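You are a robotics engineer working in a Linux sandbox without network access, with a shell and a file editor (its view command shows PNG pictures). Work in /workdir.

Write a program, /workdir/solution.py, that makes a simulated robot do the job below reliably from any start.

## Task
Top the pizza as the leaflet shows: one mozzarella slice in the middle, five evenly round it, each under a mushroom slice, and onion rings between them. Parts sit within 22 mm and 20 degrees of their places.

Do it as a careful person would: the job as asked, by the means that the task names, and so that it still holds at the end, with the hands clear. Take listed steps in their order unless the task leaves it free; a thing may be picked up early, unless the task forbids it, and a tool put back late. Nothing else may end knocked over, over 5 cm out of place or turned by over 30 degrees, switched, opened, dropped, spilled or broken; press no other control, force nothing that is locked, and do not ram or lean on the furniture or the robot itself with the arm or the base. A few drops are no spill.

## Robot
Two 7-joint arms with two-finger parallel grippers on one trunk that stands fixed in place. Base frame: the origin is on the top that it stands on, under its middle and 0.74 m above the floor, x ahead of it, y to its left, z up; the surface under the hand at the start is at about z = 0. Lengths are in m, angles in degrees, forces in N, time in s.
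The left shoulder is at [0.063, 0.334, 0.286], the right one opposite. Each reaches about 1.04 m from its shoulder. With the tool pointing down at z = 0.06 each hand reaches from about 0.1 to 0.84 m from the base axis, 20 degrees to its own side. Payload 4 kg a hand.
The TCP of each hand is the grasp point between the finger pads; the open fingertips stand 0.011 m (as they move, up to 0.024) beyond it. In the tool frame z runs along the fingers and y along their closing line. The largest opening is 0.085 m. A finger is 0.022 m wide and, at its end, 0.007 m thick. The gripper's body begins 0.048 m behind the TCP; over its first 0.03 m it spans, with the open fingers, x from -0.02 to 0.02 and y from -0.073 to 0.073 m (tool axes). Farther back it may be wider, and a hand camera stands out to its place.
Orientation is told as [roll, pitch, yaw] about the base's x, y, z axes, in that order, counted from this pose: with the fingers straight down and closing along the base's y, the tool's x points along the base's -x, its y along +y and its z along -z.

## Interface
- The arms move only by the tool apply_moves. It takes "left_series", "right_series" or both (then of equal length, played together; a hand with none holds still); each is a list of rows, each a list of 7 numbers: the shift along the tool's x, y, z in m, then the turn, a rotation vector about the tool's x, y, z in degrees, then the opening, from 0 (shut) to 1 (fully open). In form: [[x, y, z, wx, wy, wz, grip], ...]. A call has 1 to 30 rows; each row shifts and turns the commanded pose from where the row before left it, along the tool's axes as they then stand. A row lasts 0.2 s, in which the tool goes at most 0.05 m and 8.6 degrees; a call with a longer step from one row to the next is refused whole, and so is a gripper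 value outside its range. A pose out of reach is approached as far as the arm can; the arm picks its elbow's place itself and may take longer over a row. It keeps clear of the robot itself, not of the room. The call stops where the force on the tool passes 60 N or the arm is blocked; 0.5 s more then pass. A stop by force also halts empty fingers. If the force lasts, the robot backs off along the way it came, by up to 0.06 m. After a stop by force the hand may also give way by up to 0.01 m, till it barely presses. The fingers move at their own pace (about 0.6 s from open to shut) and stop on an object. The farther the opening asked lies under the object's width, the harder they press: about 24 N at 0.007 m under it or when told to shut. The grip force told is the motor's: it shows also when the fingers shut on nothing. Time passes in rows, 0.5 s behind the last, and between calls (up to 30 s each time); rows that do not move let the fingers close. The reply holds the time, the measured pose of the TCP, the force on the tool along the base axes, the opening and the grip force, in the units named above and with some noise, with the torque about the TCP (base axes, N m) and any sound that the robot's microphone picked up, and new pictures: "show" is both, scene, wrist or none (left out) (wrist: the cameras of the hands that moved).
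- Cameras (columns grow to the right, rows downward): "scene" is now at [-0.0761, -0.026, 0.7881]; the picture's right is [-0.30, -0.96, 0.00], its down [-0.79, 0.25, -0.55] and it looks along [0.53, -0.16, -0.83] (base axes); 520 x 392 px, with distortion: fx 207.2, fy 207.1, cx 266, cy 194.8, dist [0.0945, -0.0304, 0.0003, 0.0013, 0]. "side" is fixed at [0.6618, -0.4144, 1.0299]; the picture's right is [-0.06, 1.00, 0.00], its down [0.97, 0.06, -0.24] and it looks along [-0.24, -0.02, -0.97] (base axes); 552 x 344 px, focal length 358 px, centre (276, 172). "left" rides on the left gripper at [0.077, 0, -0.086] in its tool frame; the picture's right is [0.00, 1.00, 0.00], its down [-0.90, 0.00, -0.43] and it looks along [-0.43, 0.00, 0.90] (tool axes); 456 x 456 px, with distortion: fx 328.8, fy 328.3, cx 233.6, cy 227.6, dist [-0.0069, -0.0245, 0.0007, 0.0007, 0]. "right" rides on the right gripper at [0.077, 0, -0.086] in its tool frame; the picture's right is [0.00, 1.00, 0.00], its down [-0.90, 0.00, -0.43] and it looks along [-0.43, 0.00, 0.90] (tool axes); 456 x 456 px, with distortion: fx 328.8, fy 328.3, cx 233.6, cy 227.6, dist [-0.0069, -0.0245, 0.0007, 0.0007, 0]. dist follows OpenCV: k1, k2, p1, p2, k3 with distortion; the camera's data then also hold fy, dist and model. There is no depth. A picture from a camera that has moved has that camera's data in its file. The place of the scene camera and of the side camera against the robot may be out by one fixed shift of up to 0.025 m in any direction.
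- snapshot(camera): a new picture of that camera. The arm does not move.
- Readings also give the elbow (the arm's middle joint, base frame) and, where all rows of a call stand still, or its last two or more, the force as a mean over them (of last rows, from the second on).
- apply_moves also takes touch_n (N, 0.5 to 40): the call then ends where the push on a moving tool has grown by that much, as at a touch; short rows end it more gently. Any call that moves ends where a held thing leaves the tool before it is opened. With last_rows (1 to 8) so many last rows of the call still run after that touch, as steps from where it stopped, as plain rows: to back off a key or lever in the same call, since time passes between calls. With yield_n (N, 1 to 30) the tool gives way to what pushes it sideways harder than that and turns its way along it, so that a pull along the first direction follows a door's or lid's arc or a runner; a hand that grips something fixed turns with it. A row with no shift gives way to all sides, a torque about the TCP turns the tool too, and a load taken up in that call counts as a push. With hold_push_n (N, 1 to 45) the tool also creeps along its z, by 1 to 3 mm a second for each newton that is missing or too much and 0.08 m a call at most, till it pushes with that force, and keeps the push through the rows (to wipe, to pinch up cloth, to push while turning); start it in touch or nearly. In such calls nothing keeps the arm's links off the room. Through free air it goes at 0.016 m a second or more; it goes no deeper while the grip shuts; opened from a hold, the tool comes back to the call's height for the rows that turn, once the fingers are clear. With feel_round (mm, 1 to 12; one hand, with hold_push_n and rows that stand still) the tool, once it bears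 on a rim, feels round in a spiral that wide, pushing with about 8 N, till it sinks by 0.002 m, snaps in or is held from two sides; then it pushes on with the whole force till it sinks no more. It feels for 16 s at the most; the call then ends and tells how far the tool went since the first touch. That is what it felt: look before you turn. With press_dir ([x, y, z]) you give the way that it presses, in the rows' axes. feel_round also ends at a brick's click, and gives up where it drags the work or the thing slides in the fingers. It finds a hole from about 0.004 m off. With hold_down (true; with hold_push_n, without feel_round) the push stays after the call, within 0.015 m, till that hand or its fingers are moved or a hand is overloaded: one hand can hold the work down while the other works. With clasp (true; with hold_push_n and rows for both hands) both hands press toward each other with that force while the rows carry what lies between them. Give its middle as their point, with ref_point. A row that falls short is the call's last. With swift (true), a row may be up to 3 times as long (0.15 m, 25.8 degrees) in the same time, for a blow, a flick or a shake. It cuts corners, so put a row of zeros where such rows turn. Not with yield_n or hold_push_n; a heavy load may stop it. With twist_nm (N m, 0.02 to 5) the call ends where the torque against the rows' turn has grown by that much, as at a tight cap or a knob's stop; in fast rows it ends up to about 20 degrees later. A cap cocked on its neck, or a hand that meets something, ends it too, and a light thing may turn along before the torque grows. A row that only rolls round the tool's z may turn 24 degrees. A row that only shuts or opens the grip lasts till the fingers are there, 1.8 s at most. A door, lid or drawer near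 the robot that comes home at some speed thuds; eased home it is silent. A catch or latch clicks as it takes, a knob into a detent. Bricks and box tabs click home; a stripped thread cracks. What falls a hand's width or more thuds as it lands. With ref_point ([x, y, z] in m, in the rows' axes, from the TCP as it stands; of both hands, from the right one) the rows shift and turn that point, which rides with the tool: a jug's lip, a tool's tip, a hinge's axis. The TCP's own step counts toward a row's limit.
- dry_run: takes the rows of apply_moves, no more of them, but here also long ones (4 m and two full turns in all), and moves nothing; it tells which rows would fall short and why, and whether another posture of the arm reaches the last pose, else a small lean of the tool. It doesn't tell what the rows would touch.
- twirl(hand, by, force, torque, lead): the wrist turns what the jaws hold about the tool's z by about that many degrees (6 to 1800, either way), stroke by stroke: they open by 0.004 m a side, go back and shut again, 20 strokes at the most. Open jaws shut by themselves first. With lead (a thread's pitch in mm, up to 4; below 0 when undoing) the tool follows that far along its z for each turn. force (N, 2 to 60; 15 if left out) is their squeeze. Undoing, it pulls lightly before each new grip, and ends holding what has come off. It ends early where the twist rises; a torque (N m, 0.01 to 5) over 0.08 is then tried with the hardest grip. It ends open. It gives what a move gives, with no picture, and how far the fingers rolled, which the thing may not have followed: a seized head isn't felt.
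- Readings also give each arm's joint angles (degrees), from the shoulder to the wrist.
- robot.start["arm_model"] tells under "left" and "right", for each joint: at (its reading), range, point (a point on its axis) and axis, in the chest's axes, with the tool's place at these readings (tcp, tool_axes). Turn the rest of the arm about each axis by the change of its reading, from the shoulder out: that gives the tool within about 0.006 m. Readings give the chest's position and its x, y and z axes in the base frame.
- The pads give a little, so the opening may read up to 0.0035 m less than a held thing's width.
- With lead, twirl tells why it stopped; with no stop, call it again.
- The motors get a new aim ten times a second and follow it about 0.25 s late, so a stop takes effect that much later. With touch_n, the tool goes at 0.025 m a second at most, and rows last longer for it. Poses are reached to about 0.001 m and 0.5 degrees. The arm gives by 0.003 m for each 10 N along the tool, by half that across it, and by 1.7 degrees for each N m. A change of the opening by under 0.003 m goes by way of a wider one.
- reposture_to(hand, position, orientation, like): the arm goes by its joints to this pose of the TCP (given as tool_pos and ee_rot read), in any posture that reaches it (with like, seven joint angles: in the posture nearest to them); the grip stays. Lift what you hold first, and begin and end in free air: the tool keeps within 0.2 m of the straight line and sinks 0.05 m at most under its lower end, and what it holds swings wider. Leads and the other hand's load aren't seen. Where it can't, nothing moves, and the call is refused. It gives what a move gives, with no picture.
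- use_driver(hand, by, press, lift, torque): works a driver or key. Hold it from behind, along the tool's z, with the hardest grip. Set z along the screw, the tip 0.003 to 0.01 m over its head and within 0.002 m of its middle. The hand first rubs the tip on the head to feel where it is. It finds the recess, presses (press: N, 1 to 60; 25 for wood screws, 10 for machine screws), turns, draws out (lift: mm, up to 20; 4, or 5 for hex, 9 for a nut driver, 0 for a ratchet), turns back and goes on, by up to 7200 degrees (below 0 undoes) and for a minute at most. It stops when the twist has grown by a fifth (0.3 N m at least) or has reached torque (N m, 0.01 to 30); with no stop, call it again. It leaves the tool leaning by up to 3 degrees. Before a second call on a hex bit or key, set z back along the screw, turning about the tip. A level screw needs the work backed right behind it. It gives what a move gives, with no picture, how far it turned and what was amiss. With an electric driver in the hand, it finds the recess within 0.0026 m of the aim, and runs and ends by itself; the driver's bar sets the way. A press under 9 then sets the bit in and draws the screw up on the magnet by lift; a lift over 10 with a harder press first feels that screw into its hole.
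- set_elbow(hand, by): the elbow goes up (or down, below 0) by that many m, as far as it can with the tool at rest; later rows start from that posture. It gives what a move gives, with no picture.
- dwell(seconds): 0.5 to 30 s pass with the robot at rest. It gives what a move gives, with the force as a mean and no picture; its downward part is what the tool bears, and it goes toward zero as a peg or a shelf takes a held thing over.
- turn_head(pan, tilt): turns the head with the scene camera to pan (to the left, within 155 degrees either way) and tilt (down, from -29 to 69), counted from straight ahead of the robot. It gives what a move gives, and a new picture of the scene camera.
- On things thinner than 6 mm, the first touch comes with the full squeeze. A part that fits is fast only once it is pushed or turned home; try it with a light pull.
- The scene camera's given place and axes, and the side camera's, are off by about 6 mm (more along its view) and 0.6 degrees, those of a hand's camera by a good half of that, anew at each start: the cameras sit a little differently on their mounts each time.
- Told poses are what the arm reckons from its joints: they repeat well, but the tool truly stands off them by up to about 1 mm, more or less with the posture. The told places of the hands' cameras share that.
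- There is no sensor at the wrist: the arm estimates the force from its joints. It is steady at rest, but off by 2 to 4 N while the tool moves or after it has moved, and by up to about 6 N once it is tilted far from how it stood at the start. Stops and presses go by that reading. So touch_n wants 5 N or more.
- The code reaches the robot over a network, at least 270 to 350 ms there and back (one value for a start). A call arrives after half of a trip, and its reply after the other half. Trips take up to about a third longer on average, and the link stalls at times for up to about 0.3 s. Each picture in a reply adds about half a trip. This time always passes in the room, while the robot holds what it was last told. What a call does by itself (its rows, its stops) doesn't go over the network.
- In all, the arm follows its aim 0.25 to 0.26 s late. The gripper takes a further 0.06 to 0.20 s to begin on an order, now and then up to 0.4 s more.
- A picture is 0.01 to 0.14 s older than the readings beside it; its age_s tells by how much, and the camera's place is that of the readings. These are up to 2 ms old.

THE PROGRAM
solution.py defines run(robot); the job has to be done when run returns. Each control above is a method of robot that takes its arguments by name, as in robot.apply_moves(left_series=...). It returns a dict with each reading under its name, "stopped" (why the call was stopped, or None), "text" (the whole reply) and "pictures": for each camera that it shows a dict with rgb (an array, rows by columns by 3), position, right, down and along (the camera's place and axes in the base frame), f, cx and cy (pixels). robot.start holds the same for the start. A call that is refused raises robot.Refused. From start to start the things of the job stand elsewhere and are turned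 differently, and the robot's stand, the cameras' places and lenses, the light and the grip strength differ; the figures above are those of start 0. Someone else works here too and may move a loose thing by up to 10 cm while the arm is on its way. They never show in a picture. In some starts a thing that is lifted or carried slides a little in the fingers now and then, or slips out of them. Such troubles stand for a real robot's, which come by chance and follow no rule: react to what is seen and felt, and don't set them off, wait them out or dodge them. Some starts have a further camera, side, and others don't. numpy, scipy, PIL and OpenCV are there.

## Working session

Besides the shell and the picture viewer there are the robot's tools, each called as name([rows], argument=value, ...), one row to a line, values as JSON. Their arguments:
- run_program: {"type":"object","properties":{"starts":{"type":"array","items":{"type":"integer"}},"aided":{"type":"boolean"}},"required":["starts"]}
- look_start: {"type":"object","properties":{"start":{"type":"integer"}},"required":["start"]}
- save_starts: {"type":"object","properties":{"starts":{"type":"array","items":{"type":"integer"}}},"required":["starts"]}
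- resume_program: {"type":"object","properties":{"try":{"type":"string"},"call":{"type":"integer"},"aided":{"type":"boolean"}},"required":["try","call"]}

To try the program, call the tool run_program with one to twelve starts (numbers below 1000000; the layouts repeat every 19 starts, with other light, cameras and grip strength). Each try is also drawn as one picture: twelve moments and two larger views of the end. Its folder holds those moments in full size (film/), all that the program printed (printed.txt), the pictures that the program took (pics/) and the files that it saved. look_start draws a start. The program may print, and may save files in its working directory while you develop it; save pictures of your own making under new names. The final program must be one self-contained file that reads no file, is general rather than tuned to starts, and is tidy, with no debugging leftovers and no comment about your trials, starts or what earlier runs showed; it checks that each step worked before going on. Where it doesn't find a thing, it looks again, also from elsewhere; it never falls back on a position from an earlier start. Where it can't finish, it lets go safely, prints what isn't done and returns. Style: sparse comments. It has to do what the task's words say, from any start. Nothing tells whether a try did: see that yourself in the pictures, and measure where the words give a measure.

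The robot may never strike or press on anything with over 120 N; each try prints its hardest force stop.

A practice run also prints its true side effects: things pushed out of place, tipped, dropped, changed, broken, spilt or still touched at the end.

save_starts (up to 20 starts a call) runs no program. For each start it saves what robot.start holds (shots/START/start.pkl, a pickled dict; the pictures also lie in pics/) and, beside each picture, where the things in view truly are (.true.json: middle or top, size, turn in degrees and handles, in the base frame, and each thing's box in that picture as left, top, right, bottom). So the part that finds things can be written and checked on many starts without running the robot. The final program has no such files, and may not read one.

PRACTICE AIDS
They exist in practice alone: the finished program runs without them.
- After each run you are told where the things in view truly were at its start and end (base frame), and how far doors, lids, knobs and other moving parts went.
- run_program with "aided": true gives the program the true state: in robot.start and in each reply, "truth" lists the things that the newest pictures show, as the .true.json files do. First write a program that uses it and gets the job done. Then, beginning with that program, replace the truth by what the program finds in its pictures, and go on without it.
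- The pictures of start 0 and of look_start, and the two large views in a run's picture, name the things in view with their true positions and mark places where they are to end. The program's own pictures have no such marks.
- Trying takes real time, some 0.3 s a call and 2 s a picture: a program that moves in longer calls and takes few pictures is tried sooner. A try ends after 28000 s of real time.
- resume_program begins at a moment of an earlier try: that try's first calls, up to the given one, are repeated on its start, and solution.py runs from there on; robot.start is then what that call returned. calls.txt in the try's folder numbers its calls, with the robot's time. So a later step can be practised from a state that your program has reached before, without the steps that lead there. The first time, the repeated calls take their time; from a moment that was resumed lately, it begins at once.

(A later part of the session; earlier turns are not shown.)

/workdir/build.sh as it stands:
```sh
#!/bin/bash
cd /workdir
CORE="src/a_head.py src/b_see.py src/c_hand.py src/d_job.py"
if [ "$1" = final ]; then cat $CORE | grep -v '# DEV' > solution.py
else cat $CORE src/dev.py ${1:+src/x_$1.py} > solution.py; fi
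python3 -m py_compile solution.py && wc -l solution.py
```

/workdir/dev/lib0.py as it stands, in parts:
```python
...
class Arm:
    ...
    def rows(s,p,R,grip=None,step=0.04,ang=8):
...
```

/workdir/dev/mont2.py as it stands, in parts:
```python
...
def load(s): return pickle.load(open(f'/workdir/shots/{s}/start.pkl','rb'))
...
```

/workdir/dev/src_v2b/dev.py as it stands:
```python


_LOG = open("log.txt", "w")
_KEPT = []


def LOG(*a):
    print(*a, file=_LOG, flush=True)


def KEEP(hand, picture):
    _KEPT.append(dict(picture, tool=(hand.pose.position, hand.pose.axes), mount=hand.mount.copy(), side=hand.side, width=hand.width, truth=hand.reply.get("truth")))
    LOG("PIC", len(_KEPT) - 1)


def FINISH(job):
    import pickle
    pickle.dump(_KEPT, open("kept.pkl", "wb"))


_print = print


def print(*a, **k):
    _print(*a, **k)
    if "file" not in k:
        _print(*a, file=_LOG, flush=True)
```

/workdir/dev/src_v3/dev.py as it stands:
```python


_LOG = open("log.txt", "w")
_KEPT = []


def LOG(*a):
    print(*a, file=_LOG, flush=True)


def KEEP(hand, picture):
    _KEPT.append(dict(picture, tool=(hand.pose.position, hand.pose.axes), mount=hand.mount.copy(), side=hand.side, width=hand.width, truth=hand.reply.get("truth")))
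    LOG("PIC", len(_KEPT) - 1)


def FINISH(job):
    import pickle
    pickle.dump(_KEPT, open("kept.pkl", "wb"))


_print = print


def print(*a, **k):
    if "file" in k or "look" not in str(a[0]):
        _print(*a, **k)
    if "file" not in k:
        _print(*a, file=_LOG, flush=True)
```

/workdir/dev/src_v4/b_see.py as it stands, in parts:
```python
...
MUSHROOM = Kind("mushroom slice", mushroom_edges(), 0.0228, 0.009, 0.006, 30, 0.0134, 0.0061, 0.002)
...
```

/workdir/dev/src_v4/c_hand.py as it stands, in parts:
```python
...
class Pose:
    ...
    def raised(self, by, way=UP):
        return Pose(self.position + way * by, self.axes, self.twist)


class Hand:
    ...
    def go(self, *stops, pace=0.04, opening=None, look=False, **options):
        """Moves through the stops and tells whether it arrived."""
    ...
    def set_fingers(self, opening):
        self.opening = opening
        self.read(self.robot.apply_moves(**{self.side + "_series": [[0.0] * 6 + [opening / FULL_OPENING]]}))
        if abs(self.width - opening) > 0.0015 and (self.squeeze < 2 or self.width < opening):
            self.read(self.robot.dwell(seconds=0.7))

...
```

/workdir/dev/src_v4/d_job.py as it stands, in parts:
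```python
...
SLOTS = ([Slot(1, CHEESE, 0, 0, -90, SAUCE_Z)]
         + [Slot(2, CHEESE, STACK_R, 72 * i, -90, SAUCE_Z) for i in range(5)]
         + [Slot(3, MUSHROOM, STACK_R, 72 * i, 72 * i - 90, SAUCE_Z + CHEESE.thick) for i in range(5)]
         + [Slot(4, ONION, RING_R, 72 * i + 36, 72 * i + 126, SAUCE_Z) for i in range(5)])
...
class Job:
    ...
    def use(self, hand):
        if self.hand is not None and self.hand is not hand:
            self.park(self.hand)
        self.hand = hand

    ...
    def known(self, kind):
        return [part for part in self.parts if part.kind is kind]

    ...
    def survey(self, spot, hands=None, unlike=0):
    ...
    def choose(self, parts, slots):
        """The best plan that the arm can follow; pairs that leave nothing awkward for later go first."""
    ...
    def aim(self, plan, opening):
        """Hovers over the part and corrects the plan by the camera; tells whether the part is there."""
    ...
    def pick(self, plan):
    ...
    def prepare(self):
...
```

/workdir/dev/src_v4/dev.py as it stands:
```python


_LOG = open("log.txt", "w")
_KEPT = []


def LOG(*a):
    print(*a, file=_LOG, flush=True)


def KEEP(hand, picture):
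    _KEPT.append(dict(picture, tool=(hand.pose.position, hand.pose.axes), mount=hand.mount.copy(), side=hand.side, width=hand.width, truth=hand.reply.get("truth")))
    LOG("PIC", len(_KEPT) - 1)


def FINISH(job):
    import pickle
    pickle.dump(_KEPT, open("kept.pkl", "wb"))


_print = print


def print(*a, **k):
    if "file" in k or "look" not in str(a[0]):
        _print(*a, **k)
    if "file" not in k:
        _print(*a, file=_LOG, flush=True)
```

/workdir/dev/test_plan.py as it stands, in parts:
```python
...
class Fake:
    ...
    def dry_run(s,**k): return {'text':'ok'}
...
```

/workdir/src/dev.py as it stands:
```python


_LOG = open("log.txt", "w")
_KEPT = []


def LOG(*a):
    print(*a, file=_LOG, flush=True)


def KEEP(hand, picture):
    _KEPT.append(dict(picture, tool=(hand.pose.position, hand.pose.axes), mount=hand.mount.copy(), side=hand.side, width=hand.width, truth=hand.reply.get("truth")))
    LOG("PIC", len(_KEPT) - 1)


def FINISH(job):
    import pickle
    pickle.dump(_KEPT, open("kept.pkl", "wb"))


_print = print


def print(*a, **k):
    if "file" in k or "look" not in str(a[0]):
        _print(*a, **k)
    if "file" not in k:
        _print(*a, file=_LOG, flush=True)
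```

```bash
cd /workdir && python3 - <<'E'
import pickle,numpy as np,collections
R=np.array(pickle.load(open('runs/023_start23/rows.pkl','rb')))[:280]
for a in (53.0,52.3,51.5):
    r=R[np.isclose(R[:,0],a)]
    r=r[r[:,1].argsort()]
    print(a,' '.join('%.1f:%.1f/%.0f/%.1f'%tuple(x[1:]) for x in r));print()
E
cat runs/024_start23/log.txt | grep -v "^right\|^left\|dry\|PIC" | tail -22 | cut -c1-400
```

```text
53.0 57.4:54.1/1/1.5 58.2:53.8/1/1.2 58.4:53.8/1/1.4 58.5:53.8/2/1.8 58.7:53.8/2/1.3 58.8:53.8/1/1.8 59.0:53.8/2/1.3 59.4:53.8/3/1.3 59.4:53.8/2/1.4 59.4:53.8/2/1.3 60.0:53.8/2/1.5 60.0:53.8/2/1.3 60.5:53.8/2/1.3 60.6:53.8/1/1.4 60.7:53.8/1/1.3 60.8:53.8/0/1.4 61.6:54.1/0/1.3 61.8:53.8/1/1.3 61.8:53.8/2/1.4 62.1:54.1/0/1.4 62.2:53.8/1/1.3 62.5:53.8/2/1.3 62.6:53.8/3/1.3 63.6:53.8/2/1.3 63.8:54.1/0/1.4 63.9:53.8/3/1.2 64.1:53.8/2/1.3 64.2:53.8/1/1.3 64.2:53.8/1/1.3 64.3:54.1/1/1.5 64.6:54.1/1/1.4 64.6:53.8/3/1.2 65.6:53.8/1/1.2 65.7:53.8/2/1.5 65.9:53.8/2/1.3 66.1:54.1/0/1.4 66.3:53.8/2/1.4 66.4:53.8/1/1.3 66.7:54.1/1/1.5 66.8:53.8/2/1.2 67.1:53.8/1/1.5 67.4:53.8/3/1.4 67.8:53.8/2/1.3 67.9:54.1/0/1.5 68.2:54.1/1/1.3 68.3:53.8/3/1.4 68.5:53.8/3/1.5 68.6:54.1/0/1.6 68.7:53.8/0/1.3 69.1:53.8/2/1.5 69.8:53.8/0/1.4 70.2:53.8/2/1.2 70.3:53.8/1/1.5 70.5:54.1/1/1.3 70.7:54.1/0/1.4 70.9:54.1/0/1.5 71.4:54.1/0/1.3 71.5:53.8/0/1.3 71.6:53.8/0/1.6 71.8:53.8/0/1.6 71.9:53.8/2/1.6 71.9:53.8/1/1.4 71.9:54.1/1/1.3 72.0:54.1/1/1.4 72.1:53.8/2/1.5 72.3:53.8/2/1.3 72.4:54.1/1/1.4 72.5:53.8/3/1.2 72.6:53.8/1/1.3 72.9:53.8/2/1.5 73.4:53.8/2/1.4 73.7:53.8/1/1.2 74.1:54.1/0/1.3 74.1:53.8/2/1.3 74.2:53.8/1/1.3 74.3:54.1/2/1.4 74.4:53.8/2/1.4 74.4:53.8/0/1.5 74.4:53.8/1/1.4 74.5:54.1/1/1.2 74.9:53.8/2/1.5 74.9:53.8/1/1.6

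52.3 57.1:53.8/3/2.2 57.3:53.8/4/1.8 57.4:53.8/5/1.3 57.4:53.8/5/1.3 57.6:53.8/7/1.8 57.6:53.1/21/1.3 57.7:53.8/4/1.4 57.7:53.8/2/1.3 57.8:53.1/22/1.2 57.8:53.8/4/2.3 58.0:53.8/2/2.3 58.1:53.8/3/1.2 58.4:53.8/4/1.4 58.5:53.8/4/1.3 58.7:53.8/4/2.3 58.7:53.8/6/1.8 58.9:53.8/2/2.1 59.1:53.1/19/1.2 59.1:53.8/4/1.2 59.3:53.8/4/1.3 59.6:67.2/0/2.1 59.7:53.8/4/1.5 59.7:53.1/18/1.2 59.9:53.8/4/2.3 60.1:53.8/4/1.5 60.4:53.8/3/2.3 60.5:53.8/2/2.2 60.6:53.8/3/1.4 60.7:53.8/4/2.2 60.8:52.8/34/1.5 60.8:53.1/26/1.3 60.9:53.8/3/1.4 61.2:53.8/6/2.1 61.9:53.8/4/1.3 62.0:53.1/32/1.3 62.0:53.1/35/1.3 62.2:53.8/4/1.3 62.2:53.8/4/2.3 62.3:53.8/4/1.3 62.4:53.8/5/1.3 62.5:53.8/3/1.3 62.7:53.8/2/1.3 62.9:53.8/3/1.3 63.1:53.1/27/1.3 63.6:53.1/15/1.2 63.6:53.1/15/1.3 63.8:53.8/3/1.2 63.8:53.8/4/1.3 63.9:53.1/34/1.5 63.9:53.8/3/1.3 63.9:53.8/3/1.2 64.6:53.8/16/1.2 64.8:53.8/4/1.3 64.9:53.8/4/1.3 65.0:53.8/4/2.2 65.2:52.8/35/1.3 65.3:53.1/34/1.4 65.3:53.1/19/1.3 65.6:53.8/4/1.2 65.8:53.8/4/1.3 65.9:53.8/4/1.2 66.0:53.8/4/1.2 66.7:53.8/3/1.3 66.8:53.1/14/1.2 66.9:53.8/4/2.4 67.0:53.8/4/1.5 67.1:53.8/4/1.5 67.3:66.6/0/1.9 67.4:53.8/3/1.3 67.5:53.8/3/1.3 67.6:53.8/4/1.3 67.6:52.8/34/2.1 68.0:53.8/9/1.3 68.2:53.8/4/1.5 68.4:53.8/4/1.2 69.1:53.8/3/1.3 69.2:53.8/2/1.3 69.4:53.8/4/1.2 69.4:53.8/2/1.3 70.0:53.8/2/2.3 70.1:53.8/3/1.4 70.1:53.8/3/1.2 70.6:65.9/2/2.0 70.6:52.8/33/1.6 71.0:53.1/34/1.2 71.5:53.8/3/1.3 71.5:53.8/2/2.2 71.6:53.8/3/1.3 71.7:53.8/4/1.4 71.9:53.8/3/1.9 72.0:53.8/4/1.3 72.1:53.8/3/1.3 72.1:53.8/4/1.3 72.2:53.8/4/2.5 72.3:53.8/4/1.5 72.7:53.8/4/2.5 73.3:53.1/26/1.6 73.5:53.8/3/2.3 73.5:53.8/4/2.2 73.9:52.8/34/1.5 74.0:53.8/4/1.3 74.0:53.8/3/1.6 74.2:66.6/1/2.2 74.4:53.8/2/1.5 74.5:53.8/3/1.3 74.5:53.8/4/1.3 74.7:53.8/3/1.3 75.0:53.8/4/1.4

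51.5 57.0:53.1/10/1.5 57.4:53.8/7/1.4 57.5:53.1/10/1.5 57.5:53.8/6/1.3 57.6:53.8/6/1.3 57.7:53.8/6/1.2 57.9:53.1/5/1.9 58.3:53.8/9/1.5 58.4:53.8/8/1.5 58.7:53.1/6/1.2 59.0:53.8/9/1.5 59.5:53.8/9/1.5 59.6:53.8/9/1.5 59.8:53.8/8/1.2 59.8:53.1/10/1.6 59.9:53.8/6/1.3 60.1:53.1/5/2.3 60.4:53.8/9/1.2 60.5:53.8/6/1.3 60.8:53.8/9/1.2 60.9:53.8/9/1.3 60.9:53.1/4/1.3 61.4:53.8/8/1.2 61.5:53.8/7/1.5 61.9:53.8/9/1.2 61.9:53.8/8/1.5 62.0:53.8/8/1.4 62.0:53.1/10/1.5 62.1:53.8/6/1.4 62.1:53.8/6/1.3 62.3:53.8/9/1.5 62.5:53.8/6/1.4 62.7:53.8/10/1.2 63.1:53.8/10/1.5 63.2:53.8/6/1.4 63.3:53.8/10/1.5 63.4:53.8/6/1.3 63.5:53.8/10/1.3 63.5:53.8/10/1.5 63.9:53.8/7/1.3 64.0:53.8/10/1.6 64.7:53.1/9/1.5 64.7:53.8/10/1.4 65.2:53.8/9/1.3 65.5:53.8/8/2.0 66.2:53.8/6/1.4 66.2:53.8/6/1.3 66.4:53.8/10/1.5 66.7:53.8/9/1.5 66.7:53.8/8/1.2 66.7:53.8/8/2.2 67.7:53.8/6/1.4 67.8:53.8/6/1.3 67.9:53.8/10/1.2 68.1:53.1/6/1.3 68.2:53.8/6/1.5 68.3:53.8/7/1.2 68.3:53.8/10/1.5 68.4:53.1/6/1.3 68.6:53.8/10/1.2 68.6:53.1/14/1.3 68.9:53.8/6/1.5 69.0:53.1/10/1.3 69.1:53.8/10/1.4 69.3:53.8/6/1.5 69.4:53.8/5/1.5 69.6:53.8/10/1.2 69.9:53.8/6/1.4 70.1:53.8/7/1.6 70.4:53.1/10/1.3 70.5:53.8/10/1.2 70.6:53.8/9/1.5 70.7:53.8/11/1.4 70.8:53.8/9/1.3 71.2:53.8/9/1.5 71.2:53.8/9/1.7 71.5:53.8/9/1.6 71.9:53.8/10/1.7 72.0:53.8/10/1.7 72.2:53.8/7/1.4 72.5:53.8/9/1.5 73.1:53.8/5/1.3 73.5:53.8/9/1.7 73.5:53.8/8/1.4 74.3:53.1/6/1.3 74.3:53.8/6/1.5 74.3:53.8/6/1.5 74.5:53.8/6/1.3 74.6:53.1/9/1.2 74.8:53.8/6/1.5

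   onion ring []
   mozzarella slice []
   mushroom slice [(589, -564, 21, -71, 0.9), (494, -469, 21, 154, 0.88), (592, -466, 21, 63, 0.92), (544, -418, 21, -4, 0.92), (542, -517, 21, -138, 0.91)]
   onion ring [(692, -365, 22, -4, 0.95), (642, -416, 22, 0, 0.95), (690, -463, 22, -2, 0.95), (645, -317, 22, -4, 0.95), (595, -368, 22, 10, 0.95)]
calibration [ 1.03  2.92 -1.18 -0.27 -0.29 -0.15] 23 rms 0.09
calibration [ 0.76  2.76 -1.28 -0.34 -0.22 -0.04] 28 rms 0.15
   mozzarella slice []
   mushroom slice [(588, -569, 21, -71, 0.9), (491, -474, 21, 154, 0.9), (542, -423, 21, -4, 0.92), (590, -471, 21, 63, 0.92), (539, -522, 21, -138, 0.91)]
   onion ring [(643, -322, 22, 1, 0.95), (640, -420, 22, -6, 0.95), (593, -372, 22, 11, 0.95), (691, -369, 22, 1, 0.95), (688, -468, 22, 0, 0.95)]
   mozzarella slice []
   mushroom slice [(491, -473, 21, 155, 0.93), (542, -422, 21, -4, 0.93), (590, -470, 21, 63, 0.93), (587, -569, 21, -71, 0.92), (539, -521, 21, -139, 0.93)]
   onion ring [(593, -372, 22, 11, 0.95), (643, -321, 22, 0, 0.95), (640, -420, 22, -1, 0.95), (691, -369, 22, 11, 0.94), (688, -467, 22, -12, 0.95)]
   hover [-0.6  0.4  0. ] 0.1 score 0.93
[(40.599999999999994, 3.3, 2.5), (40.0, 0.0, 2.6000000000000085)]
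   hover [-0.2  0.   0. ] 0.6 score 0.94
[(41.300000000000004, 8.8, 2.299999999999997), (40.599999999999994, 9.6, 2.0), (40.599999999999994, 10.6, 2.0), (40.599999999999994, 10.1, 2.0999999999999943), (40.599999999999994, 9.0, 2.0), (40.599999999999994, 10.4, 2.0), (40.599999999999994, 9.2, 2.200000000000017), (40.599999999999994, 9.6, 1.3999999999999773), (38.699999999999996, 0.1, 3.299999999999983)]
   hover [-0.2 -0.3  0. ] -0.3 score 0.94
[(38.1, 29.3, 1.5), (39.699999999999996, 0.0, 1.4000000000000057)]
   hover [-0.1 -0.   0. ] -0.4 score 0.93
[(40.599999999999994, 8.5, 2.0), (40.599999999999994, 9.7, 2.0), (38.699999999999996, 30.4, 1.5)]
   hover [0.6 0.1 0. ] 0.1 score 0.94
[(41.9, 8.9, 2.0), (42.2, 7.1, 2.3000000000000114), (40.300000000000004, 0.4, 3.0)]
```

```bash
cd /workdir && cat > src/x_grips.py <<'E'


import time
VARIANTS = [(0.059, 0.0395, 0.0015), (0.054, 0.0395, 0), (0.0565, 0.0395, 0), (0.062, 0.0395, 0), (0.066, 0.0395, 0)]
CYCLES = 30


def run(robot):
    rng = np.random.default_rng()
    job = Job(robot)
    job.prepare()
    job.survey(job.boards[MUSHROOM])
    job.survey(job.boards[MUSHROOM])
    slots = [s for s in SLOTS if s.step == 3]
    for (opening, asked, offset), part in zip(VARIANTS, sorted(job.known(MUSHROOM), key=lambda p: p.top[0])):
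        plan = job.choose([part], slots)
        out, where = [], part.top
        for i in range(CYCLES):
            hand = plan.hand
            if i % 10 == 0:
                if i == 0:
                    job.use(hand)
                    hand.set_fingers(0.08)
                if not job.aim(plan, opening):
                    out.append("noaim")
                    break
                hand.go(plan.pick, pace=0.006)
            if i % 10:
                hand.set_fingers(opening)
            if offset:
                hand.go(plan.pick.raised(offset * (1 - i % 2), plan.pick.axes[:, 1]))
            t = hand.reply["clock"]
            hand.set_fingers(asked)
            out.append((1000 * hand.width, hand.squeeze, hand.reply["clock"] - t))
            bad = out[-1][0] < 1000 * asked + 1.2 or out[-1][1] > 17
            if bad or i % 10 == 9:
                hand.set_fingers(opening)
                hand.go(plan.pick.raised(0.02), pace=0.01)
            if bad:
                break
        _print("%.1f>%.1f off %.1f" % (1000 * opening, 1000 * asked, 1000 * offset), "n", len(out), " ".join("%.1f/%.0f" % x[:2] if x != "noaim" else x for x in out))
E
./build.sh grips
```

```text
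1463 solution.py
```

run_program(starts=[23])

```text
start 23: the program ran to its end; ended at 450 s after 253 calls; force stops 0; side effects: topping mushroom1 broken; topping mushroom2 broken; picture: runs/025_start23/film.png
truly, at the start (base frame, m): pizza base middle [0.417, -0.247, 0.008], turned -45.0 degrees; mozzarella slice middle [0.117, -0.116, 0.017], turned 159.0 degrees; mozzarella slice middle [0.183, -0.174, 0.017], turned -134.0 degrees; mozzarella slice middle [0.177, -0.048, 0.017], turned -67.0 degrees; mozzarella slice middle [0.243, -0.106, 0.017], turned 0.0 degrees; mozzarella slice middle [0.236, 0.019, 0.017], turned 67.0 degrees; mozzarella slice middle [0.302, -0.039, 0.017], turned 134.0 degrees; mushroom slice middle [0.491, -0.473, 0.017], turned 155.0 degrees; mushroom slice middle [0.538, -0.521, 0.017], turned -138.0 degrees; mushroom slice middle [0.586, -0.57, 0.017], turned -71.0 degrees; mushroom slice middle [0.542, -0.423, 0.017], turned -4.0 degrees; mushroom slice middle [0.59, -0.471, 0.017], turned 63.0 degrees; onion ring middle [0.593, -0.372, 0.017], turned 155.0 degrees; onion ring middle [0.641, -0.42, 0.017], turned -138.0 degrees; onion ring middle [0.689, -0.468, 0.017], turned -71.0 degrees; onion ring middle [0.643, -0.321, 0.017], turned -4.0 degrees
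truly, at the end (base frame, m): pizza base middle [0.417, -0.247, 0.008], turned -45.0 degrees; mozzarella slice middle [0.117, -0.116, 0.017], turned 159.0 degrees; mozzarella slice middle [0.183, -0.174, 0.017], turned -134.0 degrees; mozzarella slice middle [0.177, -0.048, 0.017], turned -67.0 degrees; mozzarella slice middle [0.243, -0.106, 0.017], turned 0.0 degrees; mozzarella slice middle [0.236, 0.019, 0.017], turned 67.0 degrees; mozzarella slice middle [0.302, -0.039, 0.017], turned 134.0 degrees; mushroom slice middle [0.49, -0.475, 0.017], turned 155.0 degrees; mushroom slice middle [0.538, -0.522, 0.017], turned -138.0 degrees; mushroom slice middle [0.587, -0.568, 0.017], turned -71.0 degrees; mushroom slice middle [0.542, -0.423, 0.017], turned -4.0 degrees; mushroom slice middle [0.591, -0.47, 0.017], turned 63.0 degrees; onion ring middle [0.593, -0.372, 0.017], turned 155.0 degrees; onion ring middle [0.641, -0.42, 0.017], turned -138.0 degrees; onion ring middle [0.689, -0.468, 0.017], turned -71.0 degrees; onion ring middle [0.644, -0.321, 0.017], turned -4.0 degrees
59.0>39.5 off 1.5 n 19 41.6/10 41.6/11 41.6/10 41.6/10 41.6/10 41.6/10 41.6/10 41.6/11 41.6/10 41.6/10 41.6/10 41.6/11 41.6/10 41.6/10 41.6/11 41.6/10 54.4/2 41.3/5 40.3/13
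54.0>39.5 off 0.0 n 1 40.3/13
56.5>39.5 off 0.0 n 1 40.6/14
62.0>39.5 off 0.0 n 30 41.6/10 41.6/10 41.6/10 41.6/10 41.6/10 41.6/11 41.6/11 41.6/10 41.6/10 41.6/11 41.6/11 41.6/10 41.6/11 41.6/10 41.6/10 41.6/10 41.6/10 41.6/10 41.6/10 41.6/11 41.6/10 41.6/11 41.6/10 41.6/10 41.6/10 41.6/10 41.6/10 41.6/10 41.6/10 41.6/10
66.0>39.5 off 0.0 n 30 41.6/11 41.6/10 41.6/11 41.6/10 41.6/10 41.6/10 41.6/11 41.6/10 41.6/9 41.6/10 41.6/10 41.6/10 41.6/11 41.6/10 41.6/10 41.6/11 41.6/10 41.6/11 41.6/10 41.6/10 41.6/10 41.6/11 41.6/10 41.6/10 41.6/11 41.6/10 41.6/11 41.6/10 41.6/10 41.6/11
```

```bash
cd /workdir && cat > src/x_grips.py <<'E'


DOWN = [72, 70, 68, 67, 66, 65, 64, 63, 62, 61, 60.5, 60, 59.5, 59, 58.5, 58, 57.5, 57, 56.5, 56, 55, 54, 53, 52, 51, 50]
UPW = [48, 48.5, 49, 49.5, 50, 50.5, 51, 51.5, 52, 52.5, 53, 53.5, 54, 55, 56, 57, 58]


def run(robot):
    job = Job(robot)
    job.prepare()
    job.survey(job.boards[MUSHROOM])
    job.survey(job.boards[MUSHROOM])
    slots = [s for s in SLOTS if s.step == 3]
    for sweep, part in zip([DOWN, UPW, DOWN, UPW, DOWN], sorted(job.known(MUSHROOM), key=lambda p: p.top[0])):
        plan = job.choose([part], slots)
        hand, out = plan.hand, []
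        if not job.aim(plan, 0.06):
            continue
        hand.go(plan.pick, pace=0.006)
        for opening in sweep:
            if abs(hand.width - opening / 1000) < 0.004:
                hand.set_fingers(0.066)
            hand.set_fingers(opening / 1000)
            t = hand.reply["clock"]
            hand.set_fingers(0.0395)
            out.append((opening, 1000 * hand.width, hand.squeeze, hand.reply["clock"] - t))
            if out[-1][1] < 40.9 or out[-1][2] > 17:
                break
        hand.set_fingers(0.06)
        hand.go(plan.pick.raised(0.02), pace=0.01)
        LOG("SWEEP", " ".join("%g:%.1f/%.0f/%.1f" % x for x in out))
E
./build.sh grips
```

```text
1452 solution.py
```

run_program(starts=[23,9,15,18])

```text
start 23: the program ran to its end; ended at 305 s after 158 calls; force stops 0; side effects: none; picture: runs/026_start23/film.png
truly, at the start (base frame, m): pizza base middle [0.417, -0.247, 0.008], turned -45.0 degrees; mozzarella slice middle [0.117, -0.116, 0.017], turned 159.0 degrees; mozzarella slice middle [0.183, -0.174, 0.017], turned -134.0 degrees; mozzarella slice middle [0.177, -0.048, 0.017], turned -67.0 degrees; mozzarella slice middle [0.243, -0.106, 0.017], turned 0.0 degrees; mozzarella slice middle [0.236, 0.019, 0.017], turned 67.0 degrees; mozzarella slice middle [0.302, -0.039, 0.017], turned 134.0 degrees; mushroom slice middle [0.491, -0.473, 0.017], turned 155.0 degrees; mushroom slice middle [0.538, -0.521, 0.017], turned -138.0 degrees; mushroom slice middle [0.586, -0.57, 0.017], turned -71.0 degrees; mushroom slice middle [0.542, -0.423, 0.017], turned -4.0 degrees; mushroom slice middle [0.59, -0.471, 0.017], turned 63.0 degrees; onion ring middle [0.593, -0.372, 0.017], turned 155.0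 degrees; onion ring middle [0.641, -0.42, 0.017], turned -138.0 degrees; onion ring middle [0.689, -0.468, 0.017], turned -71.0 degrees; onion ring middle [0.643, -0.321, 0.017], turned -4.0 degrees
truly, at the end (base frame, m): pizza base middle [0.417, -0.247, 0.008], turned -45.0 degrees; mozzarella slice middle [0.117, -0.116, 0.017], turned 159.0 degrees; mozzarella slice middle [0.183, -0.174, 0.017], turned -134.0 degrees; mozzarella slice middle [0.177, -0.048, 0.017], turned -67.0 degrees; mozzarella slice middle [0.243, -0.106, 0.017], turned 0.0 degrees; mozzarella slice middle [0.236, 0.019, 0.017], turned 67.0 degrees; mozzarella slice middle [0.302, -0.039, 0.017], turned 134.0 degrees; mushroom slice middle [0.49, -0.473, 0.017], turned 155.0 degrees; mushroom slice middle [0.575, -0.522, 0.016], turned -142.0 degrees; mushroom slice middle [0.586, -0.569, 0.017], turned -71.0 degrees; mushroom slice middle [0.542, -0.424, 0.017], turned -4.0 degrees; mushroom slice middle [0.589, -0.475, 0.017], turned 62.0 degrees; onion ring middle [0.593, -0.372, 0.017], turned 155.0 degrees; onion ring middle [0.641, -0.42, 0.017], turned -138.0 degrees; onion ring middle [0.689, -0.468, 0.017], turned -71.0 degrees; onion ring middle [0.644, -0.321, 0.017], turned -4.0 degrees

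start 9: the program ran to its end; ended at 444 s after 277 calls; force stops 0; side effects: none; picture: runs/026_start9/film.png
truly, at the start (base frame, m): pizza base middle [0.382, -0.283, 0.008], turned -45.0 degrees; mozzarella slice middle [0.094, -0.125, 0.017], turned 159.0 degrees; mozzarella slice middle [0.161, -0.182, 0.017], turned -134.0 degrees; mozzarella slice middle [0.152, -0.056, 0.017], turned -67.0 degrees; mozzarella slice middle [0.219, -0.113, 0.017], turned 0.0 degrees; mozzarella slice middle [0.211, 0.012, 0.017], turned 67.0 degrees; mozzarella slice middle [0.278, -0.045, 0.017], turned 134.0 degrees; mushroom slice middle [0.456, -0.509, 0.017], turned 155.0 degrees; mushroom slice middle [0.503, -0.557, 0.017], turned -138.0 degrees; mushroom slice middle [0.551, -0.605, 0.017], turned -71.0 degrees; mushroom slice middle [0.506, -0.459, 0.017], turned -4.0 degrees; mushroom slice middle [0.555, -0.507, 0.017], turned 63.0 degrees; onion ring middle [0.557, -0.407, 0.017], turned 155.0 degrees; onion ring middle [0.605, -0.455, 0.017], turned -138.0 degrees; onion ring middle [0.653, -0.503, 0.017], turned -71.0 degrees; onion ring middle [0.608, -0.356, 0.017], turned -4.0 degrees
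truly, at the end (base frame, m): pizza base middle [0.382, -0.283, 0.008], turned -45.0 degrees; mozzarella slice middle [0.094, -0.125, 0.017], turned 159.0 degrees; mozzarella slice middle [0.161, -0.182, 0.017], turned -134.0 degrees; mozzarella slice middle [0.152, -0.056, 0.017], turned -67.0 degrees; mozzarella slice middle [0.219, -0.113, 0.017], turned 0.0 degrees; mozzarella slice middle [0.211, 0.012, 0.017], turned 67.0 degrees; mozzarella slice middle [0.278, -0.045, 0.017], turned 134.0 degrees; mushroom slice middle [0.455, -0.508, 0.017], turned 155.0 degrees; mushroom slice middle [0.504, -0.557, 0.017], turned -138.0 degrees; mushroom slice middle [0.551, -0.604, 0.017], turned -71.0 degrees; mushroom slice middle [0.508, -0.458, 0.017], turned -4.0 degrees; mushroom slice middle [0.553, -0.505, 0.017], turned 63.0 degrees; onion ring middle [0.557, -0.407, 0.017], turned 155.0 degrees; onion ring middle [0.605, -0.455, 0.017], turned -138.0 degrees; onion ring middle [0.653, -0.503, 0.017], turned -71.0 degrees; onion ring middle [0.608, -0.356, 0.017], turned -4.0 degrees

start 15: the program ran to its end; ended at 418 s after 275 calls; force stops 0; side effects: none; picture: runs/026_start15/film.png
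truly, at the start (base frame, m): pizza base middle [0.344, 0.027, 0.008], turned -94.0 degrees; mozzarella slice middle [0.248, 0.343, 0.017], turned 117.0 degrees; mozzarella slice middle [0.258, 0.256, 0.017], turned -176.0 degrees; mozzarella slice middle [0.337, 0.354, 0.017], turned -109.0 degrees; mozzarella slice middle [0.347, 0.266, 0.017], turned -42.0 degrees; mozzarella slice middle [0.426, 0.364, 0.017], turned 25.0 degrees; mozzarella slice middle [0.436, 0.277, 0.017], turned 92.0 degrees; mushroom slice middle [0.263, -0.182, 0.017], turned 110.0 degrees; mushroom slice middle [0.262, -0.249, 0.017], turned 177.0 degrees; mushroom slice middle [0.262, -0.318, 0.017], turned -116.0 degrees; mushroom slice middle [0.334, -0.182, 0.017], turned -49.0 degrees; mushroom slice middle [0.334, -0.25, 0.017], turned 18.0 degrees; onion ring middle [0.406, -0.182, 0.017], turned 110.0 degrees; onion ring middle [0.406, -0.25, 0.017], turned 177.0 degrees; onion ring middle [0.406, -0.318, 0.017], turned -116.0 degrees; onion ring middle [0.478, -0.182, 0.017], turned -49.0 degrees
truly, at the end (base frame, m): pizza base middle [0.344, 0.027, 0.008], turned -94.0 degrees; mozzarella slice middle [0.248, 0.343, 0.017], turned 117.0 degrees; mozzarella slice middle [0.258, 0.256, 0.017], turned -176.0 degrees; mozzarella slice middle [0.337, 0.354, 0.017], turned -109.0 degrees; mozzarella slice middle [0.347, 0.266, 0.017], turned -42.0 degrees; mozzarella slice middle [0.426, 0.364, 0.017], turned 25.0 degrees; mozzarella slice middle [0.436, 0.277, 0.017], turned 92.0 degrees; mushroom slice middle [0.262, -0.184, 0.017], turned 110.0 degrees; mushroom slice middle [0.262, -0.25, 0.017], turned 177.0 degrees; mushroom slice middle [0.263, -0.319, 0.017],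 turned -116.0 degrees; mushroom slice middle [0.334, -0.184, 0.017], turned -49.0 degrees; mushroom slice middle [0.335, -0.251, 0.017], turned 18.0 degrees; onion ring middle [0.406, -0.182, 0.017], turned 110.0 degrees; onion ring middle [0.406, -0.25, 0.017], turned 177.0 degrees; onion ring middle [0.406, -0.318, 0.017], turned -116.0 degrees; onion ring middle [0.478, -0.182, 0.017], turned -49.0 degrees

start 18: the program ran to its end; ended at 451 s after 275 calls; force stops 0; side effects: none; picture: runs/026_start18/film.png
truly, at the start (base frame, m): pizza base middle [0.345, 0.034, 0.008], turned -89.0 degrees; mozzarella slice middle [0.285, 0.346, 0.017], turned 111.0 degrees; mozzarella slice middle [0.288, 0.258, 0.017], turned 178.0 degrees; mozzarella slice middle [0.375, 0.348, 0.017], turned -115.0 degrees; mozzarella slice middle [0.378, 0.26, 0.017], turned -48.0 degrees; mozzarella slice middle [0.481, 0.348, 0.017], turned 154.0 degrees; mozzarella slice middle [0.468, 0.262, 0.017], turned 86.0 degrees; mushroom slice middle [0.263, -0.182, 0.017], turned 110.0 degrees; mushroom slice middle [0.262, -0.249, 0.017], turned 177.0 degrees; mushroom slice middle [0.262, -0.318, 0.017], turned -116.0 degrees; mushroom slice middle [0.334, -0.182, 0.017], turned -49.0 degrees; mushroom slice middle [0.334, -0.25, 0.017], turned 18.0 degrees; onion ring middle [0.406, -0.182, 0.017], turned 110.0 degrees; onion ring middle [0.406, -0.25, 0.017], turned 177.0 degrees; onion ring middle [0.406, -0.318, 0.017], turned -116.0 degrees; onion ring middle [0.478, -0.182, 0.017], turned -49.0 degrees
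truly, at the end (base frame, m): pizza base middle [0.345, 0.034, 0.008], turned -89.0 degrees; mozzarella slice middle [0.285, 0.346, 0.017], turned 111.0 degrees; mozzarella slice middle [0.288, 0.258, 0.017], turned 178.0 degrees; mozzarella slice middle [0.375, 0.348, 0.017], turned -115.0 degrees; mozzarella slice middle [0.378, 0.26, 0.017], turned -48.0 degrees; mozzarella slice middle [0.481, 0.348, 0.017], turned 154.0 degrees; mozzarella slice middle [0.468, 0.262, 0.017], turned 86.0 degrees; mushroom slice middle [0.262, -0.181, 0.017], turned 109.0 degrees; mushroom slice middle [0.262, -0.251, 0.017], turned 177.0 degrees; mushroom slice middle [0.263, -0.319, 0.017], turned -116.0 degrees; mushroom slice middle [0.333, -0.182, 0.017], turned -49.0 degrees; mushroom slice middle [0.334, -0.252, 0.017], turned 18.0 degrees; onion ring middle [0.406, -0.182, 0.017], turned 110.0 degrees; onion ring middle [0.406, -0.25, 0.017], turned 177.0 degrees; onion ring middle [0.406, -0.318, 0.017], turned -116.0 degrees; onion ring middle [0.478, -0.182, 0.017], turned -49.0 degrees
```

```bash
cd /workdir && for r in runs/026*; do echo $r; grep SWEEP $r/log.txt | cut -c7-; done
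```

```text
runs/026_start15
72:42.0/9/1.4 70:42.0/8/1.5 68:42.0/8/1.5 67:41.6/10/2.0 66:42.0/8/1.4 65:42.0/8/1.4 64:42.0/7/1.4 63:41.6/9/1.9 62:42.0/9/1.4 61:42.0/8/1.5 60.5:42.0/7/1.4 60:42.0/8/1.5 59.5:42.0/10/1.8 59:42.0/8/1.2 58.5:42.0/8/1.4 58:41.6/10/1.2 57.5:42.0/8/1.4 57:42.0/8/1.2 56.5:42.0/8/1.3 56:41.6/10/1.7 55:42.0/8/1.3 54:42.0/9/1.2 53:42.0/8/1.4 52:42.0/7/1.2 51:42.0/8/1.2 50:42.0/7/1.3
48:42.0/8/1.5 48.5:41.6/11/1.2 49:42.0/9/1.2 49.5:42.0/8/1.2 50:42.0/8/1.3 50.5:42.0/7/1.2 51:42.0/8/1.3 51.5:42.0/8/1.2 52:42.0/8/1.2 52.5:42.0/8/1.2 53:42.0/8/1.5 53.5:42.0/7/1.4 54:41.6/10/2.0 55:42.0/8/1.4 56:42.0/8/1.3 57:42.0/8/1.2 58:42.0/8/1.2
72:42.0/8/1.4 70:42.0/8/1.4 68:42.0/8/1.5 67:41.6/10/1.9 66:42.0/8/1.5 65:42.0/8/1.4 64:42.0/8/1.6 63:41.6/10/1.7 62:42.0/8/1.5 61:42.0/8/1.2 60.5:42.0/8/1.5 60:41.6/10/1.7 59.5:42.0/8/1.3 59:42.0/8/1.4 58.5:41.6/10/1.5 58:42.0/8/1.4 57.5:42.0/8/1.5 57:42.0/8/1.6 56.5:41.6/10/1.8 56:42.0/9/1.4 55:42.0/8/1.3 54:42.0/8/1.3 53:41.6/10/1.2 52:42.0/9/1.2 51:42.0/7/1.5 50:42.0/8/1.2
48:42.0/8/1.3 48.5:41.6/10/1.4 49:42.0/8/1.4 49.5:42.0/8/1.3 50:42.0/8/1.3 50.5:41.6/10/1.4 51:42.0/9/1.5 51.5:42.0/8/1.4 52:42.0/7/1.4 52.5:41.6/9/1.9 53:42.0/9/1.3 53.5:42.0/8/1.2 54:41.6/10/1.5 55:42.0/8/1.4 56:42.0/8/1.4 57:42.0/8/1.2 58:41.6/10/1.9
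72:42.0/8/1.4 70:42.0/8/1.8 68:42.0/8/1.5 67:41.6/10/2.0 66:42.0/9/1.5 65:42.0/8/1.5 64:42.0/8/1.5 63:41.6/10/1.7 62:42.0/8/1.4 61:42.0/8/1.3 60.5:41.6/10/2.0 60:42.0/8/1.3 59.5:42.0/8/1.2 59:41.6/10/1.9 58.5:42.0/9/1.4 58:42.0/8/1.2 57.5:42.0/10/2.0 57:42.0/9/1.5 56.5:42.0/8/1.2 56:41.6/10/2.0 55:42.0/9/1.4 54:42.0/8/1.2 53:41.6/10/1.2 52:42.0/8/1.4 51:42.0/10/1.7 50:42.0/8/1.4
runs/026_start18
72:42.0/9/1.9 70:42.0/9/2.1 68:42.0/9/1.9 67:42.0/9/1.9 66:42.0/9/1.9 65:42.0/9/1.7 64:42.0/9/1.8 63:42.0/10/2.2 62:42.0/9/1.7 61:42.0/9/1.9 60.5:42.0/9/1.9 60:42.0/9/1.9 59.5:42.0/9/2.0 59:42.0/9/1.9 58.5:42.0/9/2.0 58:42.0/9/1.4 57.5:42.0/10/1.2 57:42.0/9/1.4 56.5:42.0/9/1.4 56:42.0/9/1.4 55:42.0/9/1.9 54:42.0/9/1.4 53:42.0/9/1.2 52:42.0/9/1.7 51:42.0/9/1.9 50:42.0/10/1.7
48:42.0/9/1.7 48.5:42.0/9/1.2 49:42.0/9/1.7 49.5:42.0/9/1.9 50:42.0/9/1.3 50.5:42.0/9/1.2 51:42.0/9/1.9 51.5:42.0/10/1.2 52:42.0/8/1.4 52.5:42.0/9/1.2 53:42.0/9/1.7 53.5:42.0/9/1.9 54:42.0/9/1.9 55:42.0/9/1.2 56:42.0/8/1.9 57:42.0/9/2.0 58:42.0/9/1.7
72:42.0/9/2.0 70:42.0/10/1.9 68:42.0/9/1.9 67:42.0/9/1.9 66:42.0/10/1.7 65:42.0/8/1.9 64:42.0/10/1.9 63:42.0/9/1.9 62:42.0/9/1.9 61:42.0/9/1.9 60.5:42.0/9/2.0 60:42.0/9/1.9 59.5:42.0/9/2.3 59:42.0/9/1.4 58.5:42.0/9/1.8 58:42.0/9/2.1 57.5:42.0/10/1.9 57:42.0/9/1.9 56.5:42.0/10/1.8 56:42.0/9/1.7 55:42.0/9/1.2 54:42.0/10/1.7 53:42.0/9/1.9 52:42.0/9/1.9 51:42.0/9/1.9 50:42.0/9/1.9
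48:42.0/10/1.4 48.5:42.0/9/1.2 49:42.0/9/1.9 49.5:42.0/9/1.9 50:42.0/9/1.4 50.5:42.0/9/1.9 51:42.0/9/1.9 51.5:42.0/10/1.7 52:42.0/10/1.7 52.5:42.0/9/1.2 53:42.0/9/1.9 53.5:42.0/9/1.8 54:42.0/9/1.7 55:42.0/9/1.4 56:42.0/9/1.9 57:42.0/8/1.9 58:42.0/9/2.0
72:42.0/9/1.9 70:42.0/9/1.9 68:42.0/9/1.9 67:42.0/9/1.4 66:42.0/9/1.9 65:42.0/8/2.0 64:42.0/8/1.9 63:42.0/9/1.9 62:42.0/9/1.9 61:42.0/9/1.9 60.5:42.0/8/1.8 60:42.0/9/1.9 59.5:42.0/9/1.4 59:42.0/9/1.9 58.5:42.0/9/1.9 58:42.0/9/1.9 57.5:42.0/9/1.8 57:42.0/9/1.3 56.5:42.0/9/1.7 56:42.0/9/1.8 55:42.0/9/1.9 54:42.0/9/1.4 53:42.0/9/1.5 52:42.0/9/1.7 51:42.0/9/1.2 50:42.0/9/1.4
runs/026_start23
72:41.6/10/2.1 70:41.6/10/1.8 68:41.6/10/2.0 67:41.6/10/1.9 66:41.6/10/1.9 65:41.6/10/2.0 64:41.6/10/2.3 63:41.6/11/1.9 62:41.6/10/2.0 61:41.6/10/2.0 60.5:41.6/10/1.9 60:41.6/10/2.0 59.5:41.6/9/2.0 59:41.6/11/1.7 58.5:41.6/10/1.9 58:41.6/10/1.9 57.5:41.6/11/1.5 57:41.6/10/1.7 56.5:41.6/10/1.9 56:41.6/10/2.0 55:41.6/11/1.8 54:41.6/10/1.7 53:41.6/10/2.0 52:41.6/10/1.3 51:41.6/11/1.3 50:41.6/10/1.4
72:41.6/10/1.9 70:41.6/10/2.1 68:41.6/11/2.0 67:41.6/10/2.1 66:41.6/11/2.0 65:41.6/10/1.9 64:41.6/10/2.0 63:41.6/10/2.0 62:41.6/11/1.4 61:41.6/10/2.0 60.5:41.6/10/1.8 60:41.6/10/1.9 59.5:41.6/10/2.0 59:41.6/10/1.9 58.5:41.6/10/2.0 58:41.6/10/1.9 57.5:41.6/11/1.8 57:41.6/10/1.9 56.5:41.6/11/1.9 56:41.6/10/2.0 55:41.6/10/1.6 54:41.6/10/1.5 53:41.6/10/1.9 52:41.6/10/1.4 51:41.6/10/1.5 50:41.6/11/1.7
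48:39.7/1/1.3
72:39.7/1/1.5
runs/026_start9
72:42.0/9/1.4 70:42.0/9/1.5 68:42.0/8/1.4 67:42.0/8/1.4 66:42.0/9/1.5 65:42.0/8/1.5 64:42.0/9/1.5 63:42.0/8/1.4 62:42.0/9/1.3 61:42.0/8/1.4 60.5:42.0/8/1.3 60:42.0/8/1.5 59.5:42.0/8/1.5 59:42.0/8/1.5 58.5:42.0/8/1.4 58:42.0/8/1.6 57.5:42.0/8/1.5 57:42.0/9/1.4 56.5:42.0/8/1.5 56:42.0/8/1.3 55:42.0/9/1.5 54:42.0/8/1.4 53:42.0/8/1.5 52:42.0/9/1.3 51:42.0/8/1.3 50:42.0/8/1.4
48:42.0/8/1.4 48.5:42.0/9/1.3 49:42.0/9/1.3 49.5:42.0/9/1.5 50:42.0/8/1.5 50.5:42.0/8/1.3 51:42.0/8/1.4 51.5:42.0/8/1.5 52:42.0/8/1.3 52.5:42.0/8/1.4 53:42.0/8/1.3 53.5:42.0/8/1.5 54:42.0/9/1.3 55:42.0/8/1.5 56:42.0/9/1.5 57:42.0/9/1.5 58:42.0/8/1.4
72:42.0/9/2.1 70:42.0/8/1.4 68:42.0/8/1.4 67:42.0/8/1.5 66:42.0/8/1.5 65:42.0/8/1.4 64:42.0/8/1.5 63:42.0/8/1.5 62:41.7/11/1.5 61:42.0/10/1.5 60.5:42.0/9/1.2 60:42.0/9/1.4 59.5:42.0/8/1.3 59:42.0/8/1.8 58.5:42.0/8/1.5 58:42.0/9/1.5 57.5:42.0/9/1.3 57:42.0/8/1.2 56.5:42.0/8/1.2 56:42.0/8/1.5 55:42.0/8/1.3 54:42.0/8/1.5 53:42.0/9/1.5 52:42.0/8/1.4 51:42.0/9/1.5 50:42.0/9/1.3
48:42.0/8/1.2 48.5:42.0/8/1.3 49:42.0/8/1.3 49.5:42.0/8/1.5 50:42.0/9/1.3 50.5:42.0/8/1.4 51:42.0/8/1.3 51.5:42.0/9/1.3 52:42.0/8/1.3 52.5:42.0/9/1.3 53:42.0/8/1.3 53.5:42.0/8/1.6 54:42.0/8/1.5 55:42.0/9/1.5 56:42.0/8/1.6 57:42.0/9/1.5 58:42.0/8/1.6
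72:42.0/8/1.5 70:42.0/8/1.4 68:42.0/9/1.4 67:42.0/8/1.5 66:42.0/9/1.3 65:42.0/9/1.5 64:42.0/9/1.5 63:42.0/8/1.4 62:42.0/8/1.5 61:42.0/8/1.4 60.5:42.0/9/1.5 60:42.0/9/1.5 59.5:42.0/9/1.5 59:42.0/8/1.5 58.5:42.0/8/1.5 58:42.0/8/1.4 57.5:42.0/9/1.3 57:42.0/9/1.7 56.5:42.0/8/1.5 56:42.0/8/1.5 55:42.0/8/1.3 54:42.0/8/1.3 53:42.0/8/1.5 52:42.0/8/1.5 51:42.0/8/1.5 50:42.0/8/1.4
```

```bash
cd /workdir && cat > solution.py <<'E'
import time, numpy as np, pickle, collections
def run(robot):
    rng = np.random.default_rng(1)
    def fingers(o):
        return robot.apply_moves(right_series=[[0.0] * 6 + [o / 0.085]])
    def move(o, n=2):
        return robot.apply_moves(right_series=[[0, 0, -0.002, 0, 0, 0, o / 0.085]] * n + [[0, 0, 0.002, 0, 0, 0, o / 0.085]] * n)
    robot.apply_moves(right_series=[[0, 0, -0.002, 0, 0, 0, 0.8]])
    out = collections.defaultdict(list)
    for i in range(25):
        for o in (0.064, 0.0685, 0.074):
            for recipe in "ABCD":
                if recipe == "A":
                    fingers(o)
                elif recipe == "B":
                    fingers(o); move(o)
                elif recipe == "C":
                    fingers(0.085); move(o)
                else:
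                    fingers(0.085); move(o); fingers(o)
                t = robot.dry_run(right_series=[[0.0] * 6 + [o / 0.085]]) if 0 else None
                r = fingers(0.0512)
                out[recipe, o].append((1000 * r["right_width"], r["right_gripper_force"]))
    for k in sorted(out):
        print(k, " ".join("%.1f/%.0f" % x for x in out[k]))
    fingers(0.07)
E
```

```text
(no output)
```

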